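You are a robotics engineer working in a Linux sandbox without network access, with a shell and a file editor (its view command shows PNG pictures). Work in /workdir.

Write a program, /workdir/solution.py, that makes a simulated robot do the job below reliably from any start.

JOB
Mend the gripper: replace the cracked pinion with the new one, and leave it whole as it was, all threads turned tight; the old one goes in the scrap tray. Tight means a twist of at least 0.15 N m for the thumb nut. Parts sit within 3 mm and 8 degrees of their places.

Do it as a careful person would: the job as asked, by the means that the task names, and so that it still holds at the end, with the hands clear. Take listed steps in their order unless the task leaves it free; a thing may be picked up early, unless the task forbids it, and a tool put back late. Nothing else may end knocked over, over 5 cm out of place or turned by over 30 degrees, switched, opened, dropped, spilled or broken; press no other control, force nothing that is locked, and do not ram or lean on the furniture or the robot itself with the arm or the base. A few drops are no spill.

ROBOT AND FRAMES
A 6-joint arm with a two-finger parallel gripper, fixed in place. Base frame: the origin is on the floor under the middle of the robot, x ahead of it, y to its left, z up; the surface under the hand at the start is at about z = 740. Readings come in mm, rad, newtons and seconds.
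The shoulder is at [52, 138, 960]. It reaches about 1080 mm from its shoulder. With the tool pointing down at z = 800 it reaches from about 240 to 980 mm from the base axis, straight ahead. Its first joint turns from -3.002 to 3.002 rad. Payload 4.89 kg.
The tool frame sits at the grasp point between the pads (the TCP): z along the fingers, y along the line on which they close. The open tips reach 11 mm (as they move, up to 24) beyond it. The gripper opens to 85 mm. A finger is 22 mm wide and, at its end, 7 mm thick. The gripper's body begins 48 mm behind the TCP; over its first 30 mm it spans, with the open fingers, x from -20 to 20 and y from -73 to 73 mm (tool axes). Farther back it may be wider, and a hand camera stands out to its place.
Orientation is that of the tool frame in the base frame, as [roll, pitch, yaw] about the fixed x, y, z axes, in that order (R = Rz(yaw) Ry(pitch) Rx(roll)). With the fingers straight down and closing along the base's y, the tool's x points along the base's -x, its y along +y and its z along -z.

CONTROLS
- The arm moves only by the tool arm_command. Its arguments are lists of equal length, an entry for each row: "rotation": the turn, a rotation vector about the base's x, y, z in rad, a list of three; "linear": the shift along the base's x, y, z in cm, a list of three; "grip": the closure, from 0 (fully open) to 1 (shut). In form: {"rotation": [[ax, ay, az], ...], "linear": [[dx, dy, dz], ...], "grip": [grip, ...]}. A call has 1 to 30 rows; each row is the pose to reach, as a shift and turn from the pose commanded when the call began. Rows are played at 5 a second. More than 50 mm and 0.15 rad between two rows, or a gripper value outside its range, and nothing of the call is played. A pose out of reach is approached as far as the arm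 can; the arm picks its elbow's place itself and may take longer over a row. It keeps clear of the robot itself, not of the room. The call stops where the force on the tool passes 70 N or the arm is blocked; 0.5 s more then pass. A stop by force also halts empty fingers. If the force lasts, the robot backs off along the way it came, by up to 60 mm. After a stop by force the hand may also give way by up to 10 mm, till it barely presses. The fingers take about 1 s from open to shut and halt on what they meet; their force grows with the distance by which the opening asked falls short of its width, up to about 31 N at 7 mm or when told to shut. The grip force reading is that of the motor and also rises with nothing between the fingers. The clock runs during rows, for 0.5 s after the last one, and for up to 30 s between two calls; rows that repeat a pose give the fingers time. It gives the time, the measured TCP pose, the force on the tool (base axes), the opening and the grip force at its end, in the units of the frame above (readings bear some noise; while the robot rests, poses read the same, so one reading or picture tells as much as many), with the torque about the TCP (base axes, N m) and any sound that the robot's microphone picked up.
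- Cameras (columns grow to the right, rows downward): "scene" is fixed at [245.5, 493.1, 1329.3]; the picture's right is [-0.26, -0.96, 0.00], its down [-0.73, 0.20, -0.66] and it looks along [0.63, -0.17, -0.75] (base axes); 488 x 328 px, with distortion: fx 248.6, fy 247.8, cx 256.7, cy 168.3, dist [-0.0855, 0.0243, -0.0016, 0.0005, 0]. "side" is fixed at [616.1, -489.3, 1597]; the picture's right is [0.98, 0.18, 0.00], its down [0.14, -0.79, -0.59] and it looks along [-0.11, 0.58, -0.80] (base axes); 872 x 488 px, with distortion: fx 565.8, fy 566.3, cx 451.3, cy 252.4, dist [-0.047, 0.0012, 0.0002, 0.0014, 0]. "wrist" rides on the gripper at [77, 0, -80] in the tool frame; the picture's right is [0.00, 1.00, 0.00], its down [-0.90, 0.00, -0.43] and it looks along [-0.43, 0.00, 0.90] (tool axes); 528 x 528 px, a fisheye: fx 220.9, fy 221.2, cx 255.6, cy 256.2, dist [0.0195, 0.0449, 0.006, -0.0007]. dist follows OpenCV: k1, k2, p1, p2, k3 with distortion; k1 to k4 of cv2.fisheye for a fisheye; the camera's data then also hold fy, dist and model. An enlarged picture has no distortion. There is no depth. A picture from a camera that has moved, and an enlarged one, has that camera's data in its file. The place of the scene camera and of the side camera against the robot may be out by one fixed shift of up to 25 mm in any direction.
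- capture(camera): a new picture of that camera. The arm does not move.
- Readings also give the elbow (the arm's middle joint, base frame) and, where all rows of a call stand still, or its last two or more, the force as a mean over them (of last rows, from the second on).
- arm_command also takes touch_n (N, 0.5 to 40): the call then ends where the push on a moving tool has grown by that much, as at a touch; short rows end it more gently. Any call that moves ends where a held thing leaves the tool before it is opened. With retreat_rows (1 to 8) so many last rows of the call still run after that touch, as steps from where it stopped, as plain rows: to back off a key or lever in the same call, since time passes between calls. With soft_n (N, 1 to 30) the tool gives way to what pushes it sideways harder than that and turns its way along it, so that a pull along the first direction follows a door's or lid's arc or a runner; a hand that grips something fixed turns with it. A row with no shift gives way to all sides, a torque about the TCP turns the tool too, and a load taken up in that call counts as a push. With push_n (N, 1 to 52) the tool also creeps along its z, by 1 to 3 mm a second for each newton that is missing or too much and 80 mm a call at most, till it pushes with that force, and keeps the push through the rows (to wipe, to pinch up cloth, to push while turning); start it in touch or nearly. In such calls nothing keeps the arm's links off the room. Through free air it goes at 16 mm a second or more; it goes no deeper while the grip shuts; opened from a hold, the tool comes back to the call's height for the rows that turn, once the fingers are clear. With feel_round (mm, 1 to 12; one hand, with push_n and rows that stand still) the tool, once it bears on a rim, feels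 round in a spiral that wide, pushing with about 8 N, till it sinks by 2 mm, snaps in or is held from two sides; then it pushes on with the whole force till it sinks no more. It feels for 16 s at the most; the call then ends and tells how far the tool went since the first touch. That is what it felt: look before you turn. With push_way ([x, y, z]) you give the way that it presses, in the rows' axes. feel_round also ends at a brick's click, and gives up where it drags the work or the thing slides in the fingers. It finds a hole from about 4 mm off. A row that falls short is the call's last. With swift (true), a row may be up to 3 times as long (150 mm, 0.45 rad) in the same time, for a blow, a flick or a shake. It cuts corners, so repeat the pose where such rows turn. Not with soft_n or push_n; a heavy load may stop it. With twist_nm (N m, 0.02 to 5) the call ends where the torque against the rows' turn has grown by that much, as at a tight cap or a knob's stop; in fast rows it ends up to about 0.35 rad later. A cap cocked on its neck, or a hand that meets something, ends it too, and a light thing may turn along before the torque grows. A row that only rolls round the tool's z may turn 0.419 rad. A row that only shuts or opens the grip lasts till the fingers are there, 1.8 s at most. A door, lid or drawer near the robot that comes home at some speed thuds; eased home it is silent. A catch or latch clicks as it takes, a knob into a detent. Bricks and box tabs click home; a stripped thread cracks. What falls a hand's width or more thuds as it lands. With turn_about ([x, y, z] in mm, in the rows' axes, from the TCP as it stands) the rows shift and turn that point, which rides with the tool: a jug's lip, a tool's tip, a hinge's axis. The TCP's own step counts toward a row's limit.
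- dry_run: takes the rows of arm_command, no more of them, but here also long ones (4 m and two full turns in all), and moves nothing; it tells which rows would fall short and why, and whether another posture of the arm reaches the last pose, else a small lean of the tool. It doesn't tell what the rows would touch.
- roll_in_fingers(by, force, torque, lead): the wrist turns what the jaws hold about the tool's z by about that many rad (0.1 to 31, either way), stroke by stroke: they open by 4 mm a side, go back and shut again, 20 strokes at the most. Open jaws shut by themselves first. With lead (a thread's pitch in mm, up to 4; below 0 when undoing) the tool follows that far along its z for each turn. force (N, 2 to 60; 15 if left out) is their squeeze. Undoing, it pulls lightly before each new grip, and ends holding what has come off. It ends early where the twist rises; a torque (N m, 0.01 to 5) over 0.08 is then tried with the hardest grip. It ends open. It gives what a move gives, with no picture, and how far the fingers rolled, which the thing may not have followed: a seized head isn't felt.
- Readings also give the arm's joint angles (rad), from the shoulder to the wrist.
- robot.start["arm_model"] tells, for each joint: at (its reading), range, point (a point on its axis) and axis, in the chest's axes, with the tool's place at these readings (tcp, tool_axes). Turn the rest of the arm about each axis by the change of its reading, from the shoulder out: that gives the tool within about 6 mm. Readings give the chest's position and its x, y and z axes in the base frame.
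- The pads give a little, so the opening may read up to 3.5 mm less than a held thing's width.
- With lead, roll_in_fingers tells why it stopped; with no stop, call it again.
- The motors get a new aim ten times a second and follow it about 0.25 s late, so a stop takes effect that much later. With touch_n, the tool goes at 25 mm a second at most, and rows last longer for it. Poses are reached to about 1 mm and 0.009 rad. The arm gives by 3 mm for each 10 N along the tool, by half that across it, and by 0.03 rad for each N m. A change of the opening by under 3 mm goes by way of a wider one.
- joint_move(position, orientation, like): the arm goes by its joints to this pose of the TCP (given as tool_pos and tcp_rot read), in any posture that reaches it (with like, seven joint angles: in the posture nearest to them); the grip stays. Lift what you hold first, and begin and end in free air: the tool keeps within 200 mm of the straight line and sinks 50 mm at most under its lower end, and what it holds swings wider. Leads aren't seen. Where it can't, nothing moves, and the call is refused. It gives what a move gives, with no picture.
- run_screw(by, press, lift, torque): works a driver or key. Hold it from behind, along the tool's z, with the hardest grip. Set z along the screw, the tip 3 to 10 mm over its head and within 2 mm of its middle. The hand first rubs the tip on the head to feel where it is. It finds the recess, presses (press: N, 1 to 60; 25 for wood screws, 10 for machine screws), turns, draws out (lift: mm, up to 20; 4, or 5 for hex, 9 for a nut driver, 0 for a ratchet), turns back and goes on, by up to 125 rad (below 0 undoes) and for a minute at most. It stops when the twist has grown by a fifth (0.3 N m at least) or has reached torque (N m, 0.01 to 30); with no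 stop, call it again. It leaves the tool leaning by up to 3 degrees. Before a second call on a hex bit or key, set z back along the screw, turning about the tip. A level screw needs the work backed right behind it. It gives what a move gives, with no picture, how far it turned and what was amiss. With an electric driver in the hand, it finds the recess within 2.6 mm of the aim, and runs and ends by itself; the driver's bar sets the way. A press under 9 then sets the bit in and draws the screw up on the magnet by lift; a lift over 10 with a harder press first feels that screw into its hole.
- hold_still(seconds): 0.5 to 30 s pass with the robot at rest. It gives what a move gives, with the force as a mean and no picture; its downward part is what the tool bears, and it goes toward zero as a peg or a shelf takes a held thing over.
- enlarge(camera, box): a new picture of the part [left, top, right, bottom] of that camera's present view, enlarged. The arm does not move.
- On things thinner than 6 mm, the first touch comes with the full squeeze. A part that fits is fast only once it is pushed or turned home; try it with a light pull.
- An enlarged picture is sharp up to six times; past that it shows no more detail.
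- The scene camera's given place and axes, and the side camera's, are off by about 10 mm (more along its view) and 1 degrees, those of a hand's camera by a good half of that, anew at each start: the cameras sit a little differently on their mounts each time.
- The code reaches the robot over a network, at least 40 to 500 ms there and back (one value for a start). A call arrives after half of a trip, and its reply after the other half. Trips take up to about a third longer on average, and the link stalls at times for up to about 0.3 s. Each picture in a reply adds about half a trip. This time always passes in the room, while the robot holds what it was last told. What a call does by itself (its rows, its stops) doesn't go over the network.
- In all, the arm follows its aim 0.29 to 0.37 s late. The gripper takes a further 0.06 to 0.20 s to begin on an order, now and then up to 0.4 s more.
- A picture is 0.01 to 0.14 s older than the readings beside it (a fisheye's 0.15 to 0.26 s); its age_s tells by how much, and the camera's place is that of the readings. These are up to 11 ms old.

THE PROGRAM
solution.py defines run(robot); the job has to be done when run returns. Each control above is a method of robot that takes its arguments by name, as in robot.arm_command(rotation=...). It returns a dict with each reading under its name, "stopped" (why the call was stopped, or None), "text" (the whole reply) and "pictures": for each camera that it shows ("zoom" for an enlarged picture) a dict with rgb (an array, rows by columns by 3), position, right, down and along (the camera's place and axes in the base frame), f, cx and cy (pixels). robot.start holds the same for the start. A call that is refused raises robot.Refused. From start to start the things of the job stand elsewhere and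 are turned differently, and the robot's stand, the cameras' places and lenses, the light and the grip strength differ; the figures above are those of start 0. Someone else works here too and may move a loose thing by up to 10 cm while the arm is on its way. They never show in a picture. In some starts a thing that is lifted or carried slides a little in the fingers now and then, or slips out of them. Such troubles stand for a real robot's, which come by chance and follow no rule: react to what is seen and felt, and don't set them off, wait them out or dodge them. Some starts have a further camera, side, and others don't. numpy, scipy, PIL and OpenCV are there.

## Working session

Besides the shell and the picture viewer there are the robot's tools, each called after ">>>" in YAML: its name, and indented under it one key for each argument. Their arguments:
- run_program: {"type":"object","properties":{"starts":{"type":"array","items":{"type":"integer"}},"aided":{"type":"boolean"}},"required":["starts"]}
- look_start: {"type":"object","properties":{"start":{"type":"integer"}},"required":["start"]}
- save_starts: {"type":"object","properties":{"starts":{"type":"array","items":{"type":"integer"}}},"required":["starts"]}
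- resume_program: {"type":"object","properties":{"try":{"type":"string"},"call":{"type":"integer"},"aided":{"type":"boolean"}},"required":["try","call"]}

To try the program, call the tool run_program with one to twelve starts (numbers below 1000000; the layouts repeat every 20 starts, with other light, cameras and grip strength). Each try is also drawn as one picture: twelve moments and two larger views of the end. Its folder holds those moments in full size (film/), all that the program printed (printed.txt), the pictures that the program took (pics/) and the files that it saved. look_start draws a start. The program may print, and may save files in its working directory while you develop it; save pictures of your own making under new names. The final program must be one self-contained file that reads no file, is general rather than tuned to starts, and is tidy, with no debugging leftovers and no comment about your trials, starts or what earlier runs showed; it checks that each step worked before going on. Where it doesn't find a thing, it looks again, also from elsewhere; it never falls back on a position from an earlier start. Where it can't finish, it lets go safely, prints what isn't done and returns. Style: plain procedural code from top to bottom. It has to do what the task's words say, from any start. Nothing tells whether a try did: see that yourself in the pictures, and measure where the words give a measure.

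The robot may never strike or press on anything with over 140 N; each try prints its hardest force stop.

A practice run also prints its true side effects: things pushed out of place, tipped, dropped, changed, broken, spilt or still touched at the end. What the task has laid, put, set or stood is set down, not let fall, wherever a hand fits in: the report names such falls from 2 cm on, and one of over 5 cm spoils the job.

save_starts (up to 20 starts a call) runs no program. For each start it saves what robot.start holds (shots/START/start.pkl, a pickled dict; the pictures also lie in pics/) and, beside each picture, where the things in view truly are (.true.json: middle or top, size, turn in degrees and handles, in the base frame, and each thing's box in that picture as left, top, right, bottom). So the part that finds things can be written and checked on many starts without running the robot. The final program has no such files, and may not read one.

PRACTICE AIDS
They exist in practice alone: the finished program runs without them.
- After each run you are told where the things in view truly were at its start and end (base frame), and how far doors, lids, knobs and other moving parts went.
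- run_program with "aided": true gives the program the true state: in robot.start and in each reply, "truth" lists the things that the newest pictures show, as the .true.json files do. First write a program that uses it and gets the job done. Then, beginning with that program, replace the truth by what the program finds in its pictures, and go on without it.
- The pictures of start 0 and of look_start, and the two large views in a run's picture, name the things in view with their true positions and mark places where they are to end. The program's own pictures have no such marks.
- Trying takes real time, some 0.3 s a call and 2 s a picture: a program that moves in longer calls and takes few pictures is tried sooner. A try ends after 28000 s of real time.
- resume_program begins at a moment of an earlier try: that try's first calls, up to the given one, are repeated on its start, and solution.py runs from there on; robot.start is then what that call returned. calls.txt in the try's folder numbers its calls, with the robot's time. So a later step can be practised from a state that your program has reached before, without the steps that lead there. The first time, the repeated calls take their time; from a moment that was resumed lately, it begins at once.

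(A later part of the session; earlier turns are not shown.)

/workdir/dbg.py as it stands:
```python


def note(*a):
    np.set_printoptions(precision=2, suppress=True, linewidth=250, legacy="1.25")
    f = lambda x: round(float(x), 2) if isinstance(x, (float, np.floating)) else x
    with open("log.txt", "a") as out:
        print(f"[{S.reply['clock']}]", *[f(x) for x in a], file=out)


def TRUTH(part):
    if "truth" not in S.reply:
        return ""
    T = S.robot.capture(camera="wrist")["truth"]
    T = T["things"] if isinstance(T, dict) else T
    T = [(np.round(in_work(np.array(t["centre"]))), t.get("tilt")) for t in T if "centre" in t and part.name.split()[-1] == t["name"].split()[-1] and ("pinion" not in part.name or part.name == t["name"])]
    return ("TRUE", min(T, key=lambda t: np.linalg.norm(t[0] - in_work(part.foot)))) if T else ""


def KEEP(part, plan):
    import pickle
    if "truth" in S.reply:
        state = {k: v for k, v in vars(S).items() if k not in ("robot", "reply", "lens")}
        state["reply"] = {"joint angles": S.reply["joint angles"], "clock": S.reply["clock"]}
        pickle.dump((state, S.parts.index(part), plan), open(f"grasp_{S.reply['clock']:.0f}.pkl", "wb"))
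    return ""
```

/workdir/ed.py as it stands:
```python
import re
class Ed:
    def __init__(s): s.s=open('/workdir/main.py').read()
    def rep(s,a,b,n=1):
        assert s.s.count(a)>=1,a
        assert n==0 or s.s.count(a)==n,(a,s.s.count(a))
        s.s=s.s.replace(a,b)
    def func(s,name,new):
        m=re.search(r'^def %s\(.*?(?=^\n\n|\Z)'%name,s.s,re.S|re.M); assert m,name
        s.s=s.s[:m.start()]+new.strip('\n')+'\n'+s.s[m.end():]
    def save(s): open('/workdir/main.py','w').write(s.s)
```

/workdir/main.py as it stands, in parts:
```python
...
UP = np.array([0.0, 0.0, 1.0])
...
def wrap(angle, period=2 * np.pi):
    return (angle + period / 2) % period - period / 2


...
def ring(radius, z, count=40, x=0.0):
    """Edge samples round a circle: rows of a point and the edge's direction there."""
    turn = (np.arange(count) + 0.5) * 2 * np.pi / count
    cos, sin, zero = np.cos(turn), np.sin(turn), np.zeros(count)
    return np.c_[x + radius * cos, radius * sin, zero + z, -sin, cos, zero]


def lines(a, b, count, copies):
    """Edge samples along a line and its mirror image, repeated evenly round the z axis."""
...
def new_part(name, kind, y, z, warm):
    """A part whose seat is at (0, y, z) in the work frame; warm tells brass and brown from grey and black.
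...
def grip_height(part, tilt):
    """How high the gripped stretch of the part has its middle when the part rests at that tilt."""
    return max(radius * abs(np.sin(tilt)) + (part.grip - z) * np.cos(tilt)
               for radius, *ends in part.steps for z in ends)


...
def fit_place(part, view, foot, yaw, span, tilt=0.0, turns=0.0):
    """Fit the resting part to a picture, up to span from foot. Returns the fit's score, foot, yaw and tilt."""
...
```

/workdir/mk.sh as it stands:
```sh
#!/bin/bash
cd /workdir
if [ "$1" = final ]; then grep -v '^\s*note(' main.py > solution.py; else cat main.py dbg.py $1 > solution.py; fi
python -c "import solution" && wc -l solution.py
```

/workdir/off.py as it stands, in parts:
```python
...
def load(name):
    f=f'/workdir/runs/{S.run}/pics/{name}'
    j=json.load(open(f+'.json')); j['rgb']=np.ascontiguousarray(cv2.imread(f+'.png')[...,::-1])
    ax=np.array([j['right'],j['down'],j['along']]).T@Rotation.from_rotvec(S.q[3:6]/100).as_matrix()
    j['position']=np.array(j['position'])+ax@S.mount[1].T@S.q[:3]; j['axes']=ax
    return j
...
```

>>> run_program:
  starts: [100,101,102,103,104,105,106,107,108,109,110,111]

```text
start 100: the program ran to its end; ended at 992 s after 591 calls; force stops 0; side effects: none; picture: runs/037_start100/film.png
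truly, at the start (base frame, mm): gripper jaw middle [552.0, 156.0, 815.0], turned -45.0 degrees; gripper jaw middle [594.0, 141.0, 815.0], turned 135.0 degrees; new pinion middle [323.0, 320.0, 752.0], turned -69.0 degrees; bearing bridge middle [573.0, 148.0, 832.0], turned -45.0 degrees; thumb nut middle [536.0, 112.0, 835.0], turned -45.0 degrees; thumb nut middle [610.0, 185.0, 835.0], turned -45.0 degrees; cracked pinion middle [573.0, 148.0, 797.0], turned -45.0 degrees; scrap top [820.0, -99.0, 744.0], turned -48.0 degrees
truly, at the end (base frame, mm): gripper jaw middle [552.0, 156.0, 815.0], turned -45.0 degrees; gripper jaw middle [594.0, 141.0, 815.0], turned 135.0 degrees; new pinion middle [573.0, 149.0, 797.0], turned -44.0 degrees; bearing bridge middle [573.0, 149.0, 832.0], turned -45.0 degrees; thumb nut middle [536.0, 112.0, 835.0], turned -162.0 degrees; thumb nut middle [610.0, 185.0, 835.0], turned -161.0 degrees; cracked pinion middle [821.0, -99.0, 756.0], turned 0.0 degrees; scrap top [820.0, -99.0, 744.0], turned -48.0 degrees; scrap tray middle [820.0, -99.0, 755.0], turned -48.0 degrees
Trying again, as the bearing bridge slipped out of the fingers.
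Done: the new pinion is in, both nuts are tight and the cracked pinion lies in the tray.

start 101: the program ran to its end; ended at 1049 s after 555 calls; force stops 0; side effects: none; picture: runs/037_start101/film.png
truly, at the start (base frame, mm): gripper jaw middle [517.0, 262.0, 815.0], turned -45.0 degrees; gripper jaw middle [558.0, 247.0, 815.0], turned 135.0 degrees; new pinion middle [484.0, 447.0, 752.0], turned -109.0 degrees; bearing bridge middle [537.0, 254.0, 832.0], turned -45.0 degrees; thumb nut middle [501.0, 218.0, 835.0], turned -45.0 degrees; thumb nut middle [574.0, 291.0, 835.0], turned -45.0 degrees; cracked pinion middle [537.0, 254.0, 797.0], turned -45.0 degrees; scrap top [785.0, 7.0, 744.0], turned -48.0 degrees
truly, at the end (base frame, mm): gripper jaw middle [517.0, 262.0, 815.0], turned -45.0 degrees; gripper jaw middle [558.0, 247.0, 815.0], turned 135.0 degrees; new pinion middle [538.0, 254.0, 797.0], turned -135.0 degrees; bearing bridge middle [538.0, 254.0, 832.0], turned -45.0 degrees; thumb nut middle [501.0, 218.0, 835.0], turned -161.0 degrees; thumb nut middle [574.0, 291.0, 835.0], turned -161.0 degrees; cracked pinion middle [787.0, 6.0, 756.0], turned 0.0 degrees; scrap top [785.0, 7.0, 744.0], turned -48.0 degrees; scrap tray middle [785.0, 7.0, 755.0], turned -48.0 degrees; leaflet middle [755.0, 418.0, 873.0], turned -40.0 degrees
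Trying again, as the bearing bridge slipped out of the fingers.
Done: the new pinion is in, both nuts are tight and the cracked pinion lies in the tray.

start 102: the program ran to its end; ended at 946 s after 549 calls; force stops 0; side effects: none; picture: runs/037_start102/film.png
truly, at the start (base frame, mm): gripper jaw middle [623.0, 156.0, 815.0], turned -45.0 degrees; gripper jaw middle [664.0, 141.0, 815.0], turned 135.0 degrees; new pinion middle [416.0, 362.0, 752.0], turned -157.0 degrees; bearing bridge middle [643.0, 148.0, 832.0], turned -45.0 degrees; thumb nut middle [607.0, 112.0, 835.0], turned -45.0 degrees; thumb nut middle [680.0, 185.0, 835.0], turned -45.0 degrees; cracked pinion middle [643.0, 148.0, 797.0], turned -45.0 degrees; scrap top [891.0, -99.0, 744.0], turned -48.0 degrees
truly, at the end (base frame, mm): gripper jaw middle [623.0, 156.0, 815.0], turned -45.0 degrees; gripper jaw middle [664.0, 141.0, 815.0], turned 135.0 degrees; new pinion middle [643.0, 148.0, 797.0], turned -135.0 degrees; bearing bridge middle [644.0, 148.0, 832.0], turned -45.0 degrees; thumb nut middle [607.0, 112.0, 835.0], turned -158.0 degrees; thumb nut middle [680.0, 185.0, 835.0], turned -158.0 degrees; cracked pinion middle [892.0, -100.0, 756.0], turned 0.0 degrees; scrap top [891.0, -99.0, 744.0], turned -48.0 degrees; scrap tray middle [891.0, -99.0, 755.0], turned -48.0 degrees
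Done: the new pinion is in, both nuts are tight and the cracked pinion lies in the tray.

start 103: the program ran to its end; ended at 1032 s after 555 calls; force stops 0; side effects: none; picture: runs/037_start103/film.png
truly, at the start (base frame, mm): gripper jaw middle [658.0, 120.0, 815.0], turned -45.0 degrees; gripper jaw middle [700.0, 106.0, 815.0], turned 135.0 degrees; new pinion middle [386.0, 324.0, 752.0], turned 114.0 degrees; bearing bridge middle [679.0, 113.0, 832.0], turned -45.0 degrees; thumb nut middle [642.0, 76.0, 835.0], turned -45.0 degrees; thumb nut middle [716.0, 150.0, 835.0], turned -45.0 degrees; cracked pinion middle [679.0, 113.0, 797.0], turned -45.0 degrees; scrap top [926.0, -135.0, 744.0], turned -48.0 degrees
truly, at the end (base frame, mm): gripper jaw middle [658.0, 120.0, 815.0], turned -45.0 degrees; gripper jaw middle [700.0, 106.0, 815.0], turned 135.0 degrees; new pinion middle [679.0, 113.0, 797.0], turned 135.0 degrees; bearing bridge middle [679.0, 113.0, 832.0], turned -45.0 degrees; thumb nut middle [642.0, 76.0, 835.0], turned -161.0 degrees; thumb nut middle [716.0, 150.0, 835.0], turned -160.0 degrees; cracked pinion middle [927.0, -135.0, 756.0], turned 0.0 degrees; scrap top [926.0, -135.0, 744.0], turned -48.0 degrees; scrap tray middle [926.0, -135.0, 755.0], turned -48.0 degrees
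Done: the new pinion is in, both nuts are tight and the cracked pinion lies in the tray.

start 104: the program ran to its end; ended at 996 s after 574 calls; force stops 0; side effects: none; picture: runs/037_start104/film.png
truly, at the start (base frame, mm): gripper jaw middle [729.0, 191.0, 815.0], turned -45.0 degrees; gripper jaw middle [770.0, 177.0, 815.0], turned 135.0 degrees; new pinion middle [706.0, 378.0, 752.0], turned -166.0 degrees; bearing bridge middle [750.0, 184.0, 832.0], turned -45.0 degrees; thumb nut middle [713.0, 147.0, 835.0], turned -45.0 degrees; thumb nut middle [786.0, 221.0, 835.0], turned -45.0 degrees; cracked pinion middle [750.0, 184.0, 797.0], turned -45.0 degrees; scrap top [997.0, -64.0, 744.0], turned -48.0 degrees
truly, at the end (base frame, mm): gripper jaw middle [729.0, 191.0, 815.0], turned -45.0 degrees; gripper jaw middle [770.0, 177.0, 815.0], turned 135.0 degrees; new pinion middle [749.0, 184.0, 797.0], turned -135.0 degrees; bearing bridge middle [750.0, 184.0, 832.0], turned -45.0 degrees; thumb nut middle [713.0, 147.0, 835.0], turned -155.0 degrees; thumb nut middle [786.0, 221.0, 835.0], turned -156.0 degrees; cracked pinion middle [973.0, -56.0, 756.0], turned -4.0 degrees; scrap top [997.0, -64.0, 744.0], turned -48.0 degrees; scrap tray middle [997.0, -64.0, 755.0], turned -48.0 degrees
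Trying again, as the new pinion is not between the fingers.
Done: the new pinion is in, both nuts are tight and the cracked pinion lies in the tray.

start 105: the program ran to its end; ended at 886 s after 541 calls; force stops 0; side effects: none; picture: runs/037_start105/film.png
truly, at the start (base frame, mm): gripper jaw middle [587.0, 120.0, 815.0], turned -45.0 degrees; gripper jaw middle [629.0, 106.0, 815.0], turned 135.0 degrees; new pinion middle [483.0, 241.0, 752.0], turned -6.0 degrees; bearing bridge middle [608.0, 113.0, 832.0], turned -45.0 degrees; thumb nut middle [571.0, 76.0, 835.0], turned -45.0 degrees; thumb nut middle [645.0, 150.0, 835.0], turned -45.0 degrees; cracked pinion middle [608.0, 113.0, 797.0], turned -45.0 degrees; scrap top [856.0, -135.0, 744.0], turned -48.0 degrees
truly, at the end (base frame, mm): gripper jaw middle [587.0, 120.0, 815.0], turned -45.0 degrees; gripper jaw middle [629.0, 106.0, 815.0], turned 135.0 degrees; new pinion middle [608.0, 113.0, 797.0], turned -45.0 degrees; bearing bridge middle [609.0, 113.0, 832.0], turned -45.0 degrees; thumb nut middle [571.0, 76.0, 835.0], turned -158.0 degrees; thumb nut middle [645.0, 150.0, 835.0], turned -159.0 degrees; cracked pinion middle [857.0, -136.0, 756.0], turned 0.0 degrees; scrap top [856.0, -135.0, 744.0], turned -48.0 degrees; scrap tray middle [856.0, -135.0, 755.0], turned -48.0 degrees; leaflet middle [910.0, 303.0, 873.0], turned -60.0 degrees
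Done: the new pinion is in, both nuts are tight and the cracked pinion lies in the tray.

start 106: the program ran to its end; ended at 847 s after 558 calls; force stops 0; side effects: none; picture: runs/037_start106/film.png
truly, at the start (base frame, mm): gripper jaw middle [658.0, 120.0, 815.0], turned -45.0 degrees; gripper jaw middle [700.0, 106.0, 815.0], turned 135.0 degrees; new pinion middle [572.0, 357.0, 752.0], turned 92.0 degrees; bearing bridge middle [679.0, 113.0, 832.0], turned -45.0 degrees; thumb nut middle [642.0, 76.0, 835.0], turned -45.0 degrees; thumb nut middle [716.0, 150.0, 835.0], turned -45.0 degrees; cracked pinion middle [679.0, 113.0, 797.0], turned -45.0 degrees; scrap top [926.0, -135.0, 744.0], turned -48.0 degrees
truly, at the end (base frame, mm): gripper jaw middle [658.0, 120.0, 815.0], turned -45.0 degrees; gripper jaw middle [700.0, 106.0, 815.0], turned 135.0 degrees; new pinion middle [679.0, 113.0, 797.0], turned 135.0 degrees; bearing bridge middle [679.0, 113.0, 832.0], turned -45.0 degrees; thumb nut middle [642.0, 76.0, 835.0], turned -158.0 degrees; thumb nut middle [716.0, 150.0, 835.0], turned -159.0 degrees; cracked pinion middle [927.0, -134.0, 756.0], turned -1.0 degrees; scrap top [926.0, -135.0, 744.0], turned -48.0 degrees; scrap tray middle [926.0, -135.0, 755.0], turned -48.0 degrees; leaflet middle [934.0, 212.0, 873.0], turned -63.0 degrees
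Done: the new pinion is in, both nuts are tight and the cracked pinion lies in the tray.

start 107: the program ran to its end; ended at 882 s after 539 calls; force stops 0; side effects: none; picture: runs/037_start107/film.png
truly, at the start (base frame, mm): gripper jaw middle [481.0, 226.0, 815.0], turned -45.0 degrees; gripper jaw middle [523.0, 212.0, 815.0], turned 135.0 degrees; new pinion middle [359.0, 393.0, 752.0], turned 44.0 degrees; bearing bridge middle [502.0, 219.0, 832.0], turned -45.0 degrees; thumb nut middle [465.0, 182.0, 835.0], turned -45.0 degrees; thumb nut middle [539.0, 256.0, 835.0], turned -45.0 degrees; cracked pinion middle [502.0, 219.0, 797.0], turned -45.0 degrees; scrap top [750.0, -28.0, 744.0], turned -48.0 degrees; scrap tray middle [750.0, -28.0, 755.0], turned -48.0 degrees
truly, at the end (base frame, mm): gripper jaw middle [481.0, 226.0, 815.0], turned -45.0 degrees; gripper jaw middle [523.0, 212.0, 815.0], turned 135.0 degrees; new pinion middle [502.0, 219.0, 797.0], turned 45.0 degrees; bearing bridge middle [502.0, 219.0, 832.0], turned -45.0 degrees; thumb nut middle [465.0, 182.0, 835.0], turned -155.0 degrees; thumb nut middle [539.0, 256.0, 835.0], turned -157.0 degrees; cracked pinion middle [750.0, -29.0, 756.0], turned 0.0 degrees; scrap top [750.0, -28.0, 744.0], turned -48.0 degrees; scrap tray middle [750.0, -28.0, 755.0], turned -48.0 degrees
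Done: the new pinion is in, both nuts are tight and the cracked pinion lies in the tray.

start 108: the program ran to its end; ended at 1019 s after 545 calls; force stops 0; side effects: none; picture: runs/037_start108/film.png
truly, at the start (base frame, mm): gripper jaw middle [658.0, 191.0, 815.0], turned -45.0 degrees; gripper jaw middle [700.0, 176.0, 815.0], turned 135.0 degrees; new pinion middle [588.0, 328.0, 752.0], turned 129.0 degrees; spacer bush middle [679.0, 184.0, 815.0], turned -45.0 degrees; bearing bridge middle [679.0, 184.0, 832.0], turned -45.0 degrees; thumb nut middle [642.0, 147.0, 835.0], turned -45.0 degrees; thumb nut middle [716.0, 220.0, 835.0], turned -45.0 degrees; cracked pinion middle [679.0, 184.0, 797.0], turned -45.0 degrees; scrap top [926.0, -64.0, 744.0], turned -48.0 degrees
truly, at the end (base frame, mm): gripper jaw middle [658.0, 191.0, 815.0], turned -45.0 degrees; gripper jaw middle [700.0, 176.0, 815.0], turned 135.0 degrees; new pinion middle [679.0, 183.0, 797.0], turned 135.0 degrees; spacer bush middle [679.0, 184.0, 815.0], turned -44.0 degrees; bearing bridge middle [679.0, 183.0, 832.0], turned -45.0 degrees; thumb nut middle [642.0, 147.0, 835.0], turned -160.0 degrees; thumb nut middle [716.0, 220.0, 835.0], turned -160.0 degrees; cracked pinion middle [927.0, -64.0, 756.0], turned 0.0 degrees; scrap top [926.0, -64.0, 744.0], turned -48.0 degrees; scrap tray middle [926.0, -64.0, 755.0], turned -48.0 degrees
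Trying again, as the bearing bridge slipped out of the fingers.
Done: the new pinion is in, both nuts are tight and the cracked pinion lies in the tray.

start 109: the program ran to its end; ended at 1043 s after 611 calls; force stops 0; side effects: none; picture: runs/037_start109/film.png
truly, at the start (base frame, mm): gripper jaw middle [517.0, 120.0, 815.0], turned -45.0 degrees; gripper jaw middle [558.0, 106.0, 815.0], turned 135.0 degrees; new pinion middle [294.0, 365.0, 752.0], turned 48.0 degrees; bearing bridge middle [537.0, 113.0, 832.0], turned -45.0 degrees; thumb nut middle [501.0, 76.0, 835.0], turned -45.0 degrees; thumb nut middle [574.0, 150.0, 835.0], turned -45.0 degrees; cracked pinion middle [537.0, 113.0, 797.0], turned -45.0 degrees; scrap top [785.0, -135.0, 744.0], turned -48.0 degrees
truly, at the end (base frame, mm): gripper jaw middle [517.0, 120.0, 815.0], turned -45.0 degrees; gripper jaw middle [558.0, 106.0, 815.0], turned 135.0 degrees; new pinion middle [537.0, 113.0, 797.0], turned 45.0 degrees; bearing bridge middle [537.0, 113.0, 832.0], turned -45.0 degrees; thumb nut middle [501.0, 76.0, 835.0], turned -162.0 degrees; thumb nut middle [574.0, 150.0, 835.0], turned -159.0 degrees; cracked pinion middle [786.0, -135.0, 756.0], turned -7.0 degrees; scrap top [785.0, -135.0, 744.0], turned -48.0 degrees; scrap tray middle [785.0, -135.0, 755.0], turned -48.0 degrees; leaflet middle [748.0, 246.0, 873.0], turned -59.0 degrees
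Trying again, as the spacer bush is not between the fingers.
Trying again, as the spacer bush slipped out of the fingers.
Done: the new pinion is in, both nuts are tight and the cracked pinion lies in the tray.

start 110: the program ran to its end; ended at 967 s after 576 calls; force stops 0; side effects: none; picture: runs/037_start110/film.png
truly, at the start (base frame, mm): gripper jaw middle [623.0, 156.0, 815.0], turned -45.0 degrees; gripper jaw middle [664.0, 141.0, 815.0], turned 135.0 degrees; new pinion middle [451.0, 224.0, 752.0], turned 21.0 degrees; bearing bridge middle [643.0, 148.0, 832.0], turned -45.0 degrees; thumb nut middle [607.0, 112.0, 835.0], turned -45.0 degrees; thumb nut middle [680.0, 185.0, 835.0], turned -45.0 degrees; cracked pinion middle [643.0, 148.0, 797.0], turned -45.0 degrees; scrap top [891.0, -99.0, 744.0], turned -48.0 degrees
truly, at the end (base frame, mm): gripper jaw middle [623.0, 156.0, 815.0], turned -45.0 degrees; gripper jaw middle [664.0, 141.0, 815.0], turned 135.0 degrees; new pinion middle [643.0, 149.0, 797.0], turned 45.0 degrees; bearing bridge middle [643.0, 148.0, 832.0], turned -45.0 degrees; thumb nut middle [607.0, 112.0, 835.0], turned -161.0 degrees; thumb nut middle [680.0, 185.0, 835.0], turned -136.0 degrees; cracked pinion middle [891.0, -100.0, 756.0], turned 0.0 degrees; scrap top [891.0, -99.0, 744.0], turned -48.0 degrees; scrap tray middle [891.0, -99.0, 755.0], turned -48.0 degrees; leaflet middle [918.0, 268.0, 873.0], turned -53.0 degrees
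Trying again, as the far thumb nut slipped out of the fingers.
Trying again, as the bearing bridge is not between the fingers.
Done: the new pinion is in, both nuts are tight and the cracked pinion lies in the tray.

start 111: the program ran to its end; ended at 1003 s after 562 calls; force stops 0; side effects: none; picture: runs/037_start111/film.png
truly, at the start (base frame, mm): gripper jaw middle [587.0, 262.0, 815.0], turned -45.0 degrees; gripper jaw middle [629.0, 247.0, 815.0], turned 135.0 degrees; new pinion middle [393.0, 393.0, 752.0], turned -33.0 degrees; bearing bridge middle [608.0, 254.0, 832.0], turned -45.0 degrees; thumb nut middle [571.0, 218.0, 835.0], turned -45.0 degrees; thumb nut middle [645.0, 291.0, 835.0], turned -45.0 degrees; cracked pinion middle [608.0, 254.0, 797.0], turned -45.0 degrees; scrap top [856.0, 7.0, 744.0], turned -48.0 degrees
truly, at the end (base frame, mm): gripper jaw middle [587.0, 262.0, 815.0], turned -45.0 degrees; gripper jaw middle [629.0, 247.0, 815.0], turned 135.0 degrees; new pinion middle [609.0, 254.0, 797.0], turned -45.0 degrees; bearing bridge middle [608.0, 254.0, 832.0], turned -45.0 degrees; thumb nut middle [571.0, 218.0, 835.0], turned 65.0 degrees; thumb nut middle [645.0, 291.0, 835.0], turned -161.0 degrees; cracked pinion middle [856.0, 6.0, 756.0], turned 0.0 degrees; scrap top [856.0, 7.0, 744.0], turned -48.0 degrees; scrap tray middle [856.0, 7.0, 755.0], turned -48.0 degrees; leaflet middle [860.0, 371.0, 873.0], turned -30.0 degrees
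Trying again, as the spacer bush is not between the fingers.
Done: the new pinion is in, both nuts are tight and the cracked pinion lies in the tray.
```

```bash
cd /workdir && cp solution.py final_037.py
python - <<'EOF'
import glob,pickle,numpy as np,cv2
ims=[]
for s in (3,5,9,0,7,6,12,14):
    f=sorted(glob.glob(f"runs/036_start{s}/view_*.pkl"),key=lambda f:int(f.split('_')[-1][:-4]))[-1]
    view,T,o,h=pickle.load(open(f,'rb'))
    T=T["things"] if isinstance(T,dict) else T
    t=[t for t in T if t["name"]=="bearing bridge"][0]
    if s==3: print(t)
    im=cv2.resize(view["rgb"],(360,360)).astype(float)
    im=(255*(im/255)**0.55).astype(np.uint8)
    cv2.putText(im,f"{s} tilt {t.get('tilt')}",(5,20),0,0.6,(255,255,0),2); ims.append(im)
cv2.imwrite("/tmp/b.png",np.vstack([np.hstack(ims[:4]),np.hstack(ims[4:])])[...,::-1])
EOF
```

```text
{'name': 'bearing bridge', 'centre': [702.0, -58.0, 750.0], 'size': [36.0, 132.0, 20.0], 'yaw': 60.0, 'tilt': 180, 'foot_top_z': [740.0, 760.0]}
```

View /tmp/b.png

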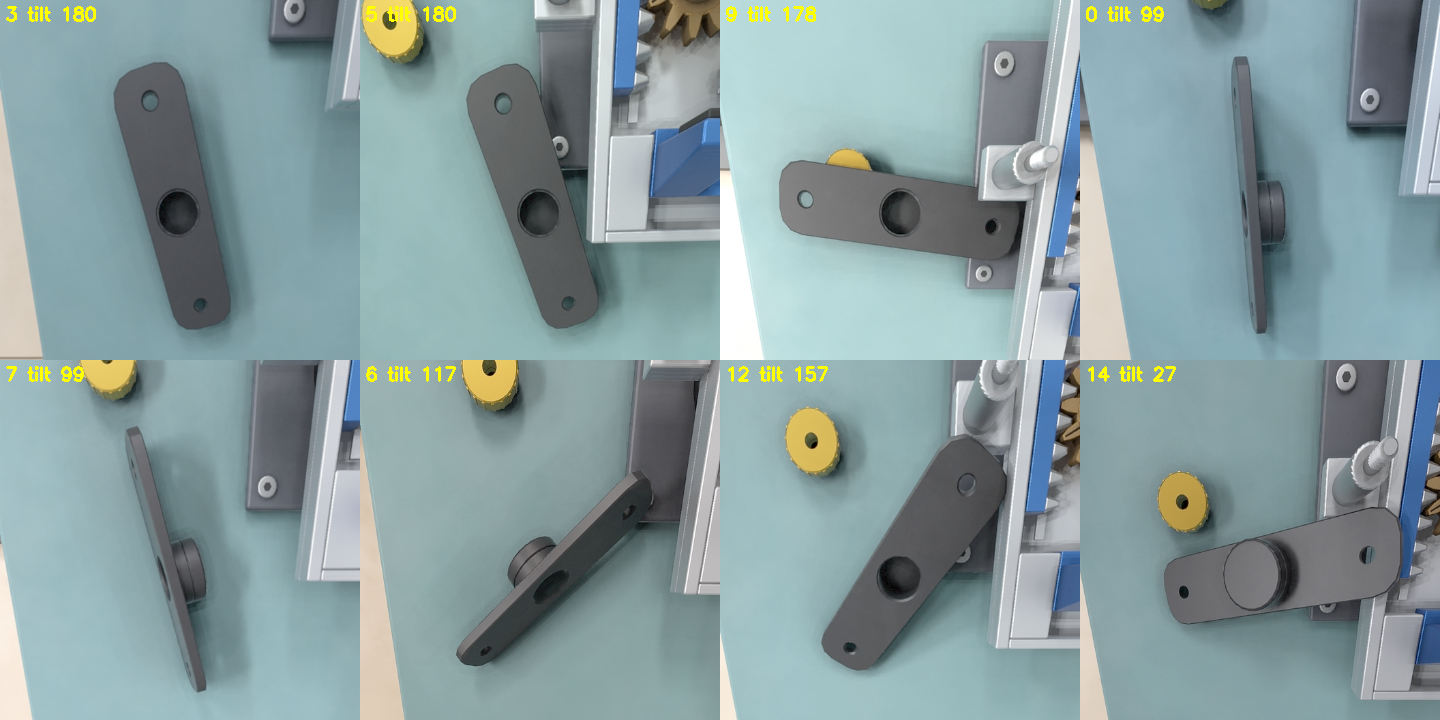

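```bash
cd /workdir && for s in 0 7 6 3 5; do echo == $s; tac runs/036_start$s/log.txt | sed '/INJECT/q' | tac | grep -E "blob" | head -3 | cut -c1-100; done; python - <<'EOF'
from ed import Ed
e=Ed()
e.rep('''steps=[(18, 0, 6), (16, 6, 20)], rests=[0],
''','''steps=[(18, 0, 6), (16, 6, 20)],
              rests=np.radians([0, 99, 180]),
''')
e.rep("BRIDGE = dict(width=36, radius=18, length=66, height=20, grip=3,","BRIDGE = dict(width=36, radius=18, length=66, height=20, bore=11, grip=3,")
e.func("resting_edges",'''
def resting_edges(part, tilt):
    """The edges that show from above when the part rests with its top tilted toward -x, or the bridge toward -y."""
    if not tilt:
        return part.edges
    if part.length > part.radius:
        turn = Rotation.from_rotvec([tilt, 0, 0])
        edges = np.r_[ring(part.bore, 0), part.edges[part.edges[:, 2] < part.height / 2] * [1, 1, 0, 1, 1, 1]]
        if tilt < 3:
            edges = np.r_[edges[edges[:, 1] > part.bore], part.edges[part.edges[:, 1] > 4]]
    else:
        turn = Rotation.from_rotvec([0, -tilt, 0])
        edges = np.r_[ring(part.bore, 0, 24), ring(part.bore, part.height, 24)]
        for radius, low, high in part.steps:
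            flanks = lines((0, radius, low + 1), (0, radius, high - 1), int(high - low), 1)
            edges = np.r_[edges, ring(radius, low), ring(radius, high), flanks]
        rays = edges[:, None, :3] + np.arange(3, 30)[:, None] * turn.inv().apply(UP)
        off, z = np.hypot(rays[..., 0], rays[..., 1]), rays[..., 2]
        edges = edges[~np.any([(part.bore - 0.2 < off) & (off < radius + 0.2) & (low - 0.01 < z) & (z < high + 0.01)
                               for radius, low, high in part.steps], (0, 2))]
    points = turn.apply(edges[:, :3] - part.grip * UP) + grip_height(part, tilt) * UP
    return np.c_[points, turn.apply(edges[:, 3:])]
''')
e.save()
EOF
./mk.sh final; cat > /tmp/fb.py <<'EOF'
import sys,time,glob,pickle; sys.path.insert(0,'/workdir')
import numpy as np, solution as m
from multiprocessing import Pool
def job(f):
    S=m.S; view,T,S.origin,S.heading=pickle.load(open(f,'rb')); S.parts=[]
    T=T["things"] if isinstance(T,dict) else T
    t=[t for t in T if t["name"]=="bearing bridge"][0]
    p=m.new_part("b",m.BRIDGE,0,82,False); place=np.r_[np.array(t["centre"][:2])+[3,-2],S.origin[2]]
    t0=time.process_time()
    fits=[m.fit_place(p,view,place,S.heading,7,tilt,np.pi if np.sin(tilt)>0.01 else p.period/2) for tilt in p.rests]
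    b=max(fits,key=lambda f:f[0])
    return f"{f[14:-4]} tilt {t['tilt']} z {t['centre'][2]-740} scores {[round(float(x[0]),2) for x in fits]} err {(b[1][:2]-t['centre'][:2]).round(1)} yaw {np.degrees(m.wrap(b[2]-np.radians(t['yaw']+90),np.pi)):.0f} abs {np.degrees(m.wrap(b[2]-S.heading)):.0f} t {time.process_time()-t0:.0f}"
with Pool(4) as P:
    for r in P.map(job,sorted(glob.glob("runs/036_*/view_*.pkl"))): print(r)
EOF
OMP_NUM_THREADS=1 python /tmp/fb.py
```

```text
== 0
[671.3]   blob [  79.36 -112.14    0.  ] 0.21 -0.23
== 7
[373.8]   blob [  71.15 -100.28   -0.  ] 0.24 -0.12
== 6
[375.9]   blob [  83.41 -109.12   -0.  ] 0.99 -0.06
[403.6]   blob [  80.99 -106.36   -0.  ] 0.99 -0.03
== 3
[344.7]   blob [ 142.48 -106.78   -0.  ] 1.15 -0.14
[363.5]   blob [ 141.09 -109.85   -0.  ] 0.91 -0.14
[380.0]   blob [ 133.32 -109.15   -0.  ] 1.24 -0.13
== 5
[373.7]   blob [ 86.54 -61.71  -0.  ] 1.14 -0.07
[393.5]   blob [ 97.58 -66.58  -0.  ] 0.85 -0.08
[409.5]   blob [ 78.04 -63.49  -0.  ] 1.18 -0.05
1288 solution.py
0/view_341 tilt 0 z 10.0 scores [0.69, 0.31, 0.39] err [-0.1  0.2] yaw 0 abs 89 t 15
0/view_503 tilt 0 z 10.0 scores [0.68, 0.32, 0.39] err [0.3 0.1] yaw 0 abs 90 t 15
0/view_640 tilt 99 z 17.0 scores [0.14, 0.6, 0.15] err [-0.9 -8.3] yaw 1 abs -176 t 15
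10/view_347 tilt 0 z 10.0 scores [0.72, 0.3, 0.35] err [-0.6 -0.3] yaw 0 abs 83 t 15
10/view_547 tilt 0 z 10.0 scores [0.7, 0.24, 0.38] err [ 0.2 -0.5] yaw 0 abs -7 t 15
10/view_642 tilt 0 z 10.0 scores [0.71, 0.29, 0.38] err [-0.4  0.3] yaw 0 abs 80 t 14
10/view_862 tilt 153 z 59.0 scores [0.25, 0.25, 0.26] err [1.8 0.6] yaw -88 abs 2 t 15
12/view_374 tilt 157 z 20.0 scores [0.31, 0.29, 0.38] err [0.7 0.7] yaw -4 abs -38 t 15
13/view_416 tilt 0 z 10.0 scores [0.75, 0.31, 0.37] err [-0.   0.1] yaw -0 abs -89 t 14
13/view_538 tilt 0 z 10.0 scores [0.7, 0.3, 0.41] err [-0.1  0.8] yaw -0 abs 64 t 12
13/view_712 tilt 161 z 61.0 scores [0.23, 0.25, 0.27] err [ 2.2 -4.3] yaw -88 abs 4 t 14
14/view_321 tilt 4 z 15.0 scores [0.53, 0.28, 0.36] err [-0.3  0.2] yaw -0 abs -88 t 13
14/view_512 tilt 27 z 39.0 scores [0.37, 0.24, 0.26] err [6.1 4.2] yaw -0 abs -82 t 13
15/view_1130 tilt 0 z 10.0 scores [0.74, 0.31, 0.39] err [0.2 0.3] yaw 0 abs 40 t 13
15/view_366 tilt 4 z 15.0 scores [0.57, 0.31, 0.41] err [0.3 0.4] yaw -0 abs -66 t 14
15/view_537 tilt 4 z 14.0 scores [0.56, 0.3, 0.38] err [0.9 1.2] yaw 1 abs 89 t 12
15/view_760 tilt 4 z 15.0 scores [0.55, 0.29, 0.42] err [0. 1.] yaw -0 abs -83 t 12
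15/view_985 tilt 0 z 10.0 scores [0.78, 0.32, 0.38] err [-0.7  0.2] yaw 0 abs -90 t 12
2/view_352 tilt 0 z 10.0 scores [0.73, 0.3, 0.4] err [ 0.2 -0.1] yaw 0 abs 76 t 12
2/view_451 tilt 4 z 15.0 scores [0.58, 0.3, 0.4] err [-0.2  0.9] yaw 1 abs -88 t 12
2/view_722 tilt 170 z 65.0 scores [0.22, 0.33, 0.23] err [6.2 3. ] yaw 73 abs -0 t 12
3/view_339 tilt 180 z 10.0 scores [0.28, 0.18, 0.63] err [-0.5 -0.6] yaw 0 abs 15 t 13
5/view_368 tilt 180 z 10.0 scores [0.3, 0.25, 0.6] err [-0.2 -0.5] yaw -0 abs 19 t 12
6/view_356 tilt 117 z 18.0 scores [0.19, 0.51, 0.21] err [-4.5 -5.5] yaw -8 abs 133 t 13
7/view_343 tilt 99 z 17.0 scores [0.2, 0.64, 0.2] err [-3.9 -5.7] yaw -0 abs -164 t 11
9/view_322 tilt 178 z 10.0 scores [0.28, 0.32, 0.68] err [-0.4 -0.2] yaw -0 abs 83 t 11
```

```bash
cd /workdir && ls && diff main.py main_037.py; wc -l main.py final_037.py
```

```text
cal0.py
cal1.py
cal2.py
dbg.py
ed.py
edges.py
edit1.py
edit2.py
edit3.py
edit4.py
edit5.py
edit6.py
edit7.py
exp_big.py
exp_bridge.py
exp_drop.py
exp_feel.py
exp_feel2.py
exp_hand.py
exp_head.py
exp_inject.py
exp_loop.py
exp_small.py
exp_t.py
exp_tight.py
final_037.py
geo.py
handpic.py
lib0.py
main.py
main_015.py
main_019.py
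main_020.py
main_021.py
main_022.py
main_023.py
main_029.py
main_030.py
main_031.py
main_031pre.py
main_034.py
main_035.py
main_037.py
main_pre6.py
map0.py
mk.sh
mont.py
off.py
p1.py
pics
pmap.py
runs
shots
show.sh
slides.py
solution.py
start0
starts.txt
stats.py
t.py
t2.py
100,102c100,101
< BRIDGE = dict(width=36, radius=18, length=66, height=20, bore=11, grip=3, tip=1.2, post=102,
<               approach=np.pi / 2, hold=0, period=np.pi, steps=[(18, 0, 6), (16, 6, 20)],
<               rests=np.radians([0, 99, 180]),
---
> BRIDGE = dict(width=36, radius=18, length=66, height=20, grip=3, tip=1.2, post=102,
>               approach=np.pi / 2, hold=0, period=np.pi, steps=[(18, 0, 6), (16, 6, 20)], rests=[0],
138c137
<     """The edges that show from above when the part rests with its top tilted toward -x, or the bridge toward -y."""
---
>     """The edges that show from above when the part rests with its top tilted toward -x."""
141,157c140,150
<     if part.length > part.radius:
<         turn = Rotation.from_rotvec([tilt, 0, 0])
<         edges = np.r_[ring(part.bore, 0), part.edges[part.edges[:, 2] < part.height / 2] * [1, 1, 0, 1, 1, 1]]
<         if tilt < 3:
<             edges = np.r_[edges[edges[:, 1] > part.bore], part.edges[part.edges[:, 1] > 4]]
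<     else:
<         turn = Rotation.from_rotvec([0, -tilt, 0])
<         edges = np.r_[ring(part.bore, 0, 24), ring(part.bore, part.height, 24)]
<         for radius, low, high in part.steps:
<             flanks = lines((0, radius, low + 1), (0, radius, high - 1), int(high - low), 1)
<             edges = np.r_[edges, ring(radius, low), ring(radius, high), flanks]
<         rays = edges[:, None, :3] + np.arange(3, 30)[:, None] * turn.inv().apply(UP)
<         off, z = np.hypot(rays[..., 0], rays[..., 1]), rays[..., 2]
<         edges = edges[~np.any([(part.bore - 0.2 < off) & (off < radius + 0.2) & (low - 0.01 < z) & (z < high + 0.01)
<                                for radius, low, high in part.steps], (0, 2))]
<     points = turn.apply(edges[:, :3] - part.grip * UP) + grip_height(part, tilt) * UP
<     return np.c_[points, turn.apply(edges[:, 3:])]
---
>     edges = np.r_[ring(part.bore, 0, 24), ring(part.bore, part.height, 24)]
>     for radius, low, high in part.steps:
>         flanks = lines((0, radius, low + 1), (0, radius, high - 1), int(high - low), 1)
>         edges = np.r_[edges, ring(radius, low), ring(radius, high), flanks]
>     turn = Rotation.from_rotvec([0, -tilt, 0])
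>     rays = edges[:, None, :3] + np.arange(3, 30)[:, None] * turn.inv().apply(UP)
>     off, z = np.hypot(rays[..., 0], rays[..., 1]), rays[..., 2]
>     hidden = np.any([(part.bore - 0.2 < off) & (off < radius + 0.2) & (low - 0.01 < z) & (z < high + 0.01)
>                      for radius, low, high in part.steps], (0, 2))
>     points = turn.apply(edges[~hidden, :3] - part.grip * UP) + grip_height(part, tilt) * UP
>     return np.c_[points, turn.apply(edges[~hidden, 3:])]
  1310 main.py
  1281 final_037.py
  2591 total
```

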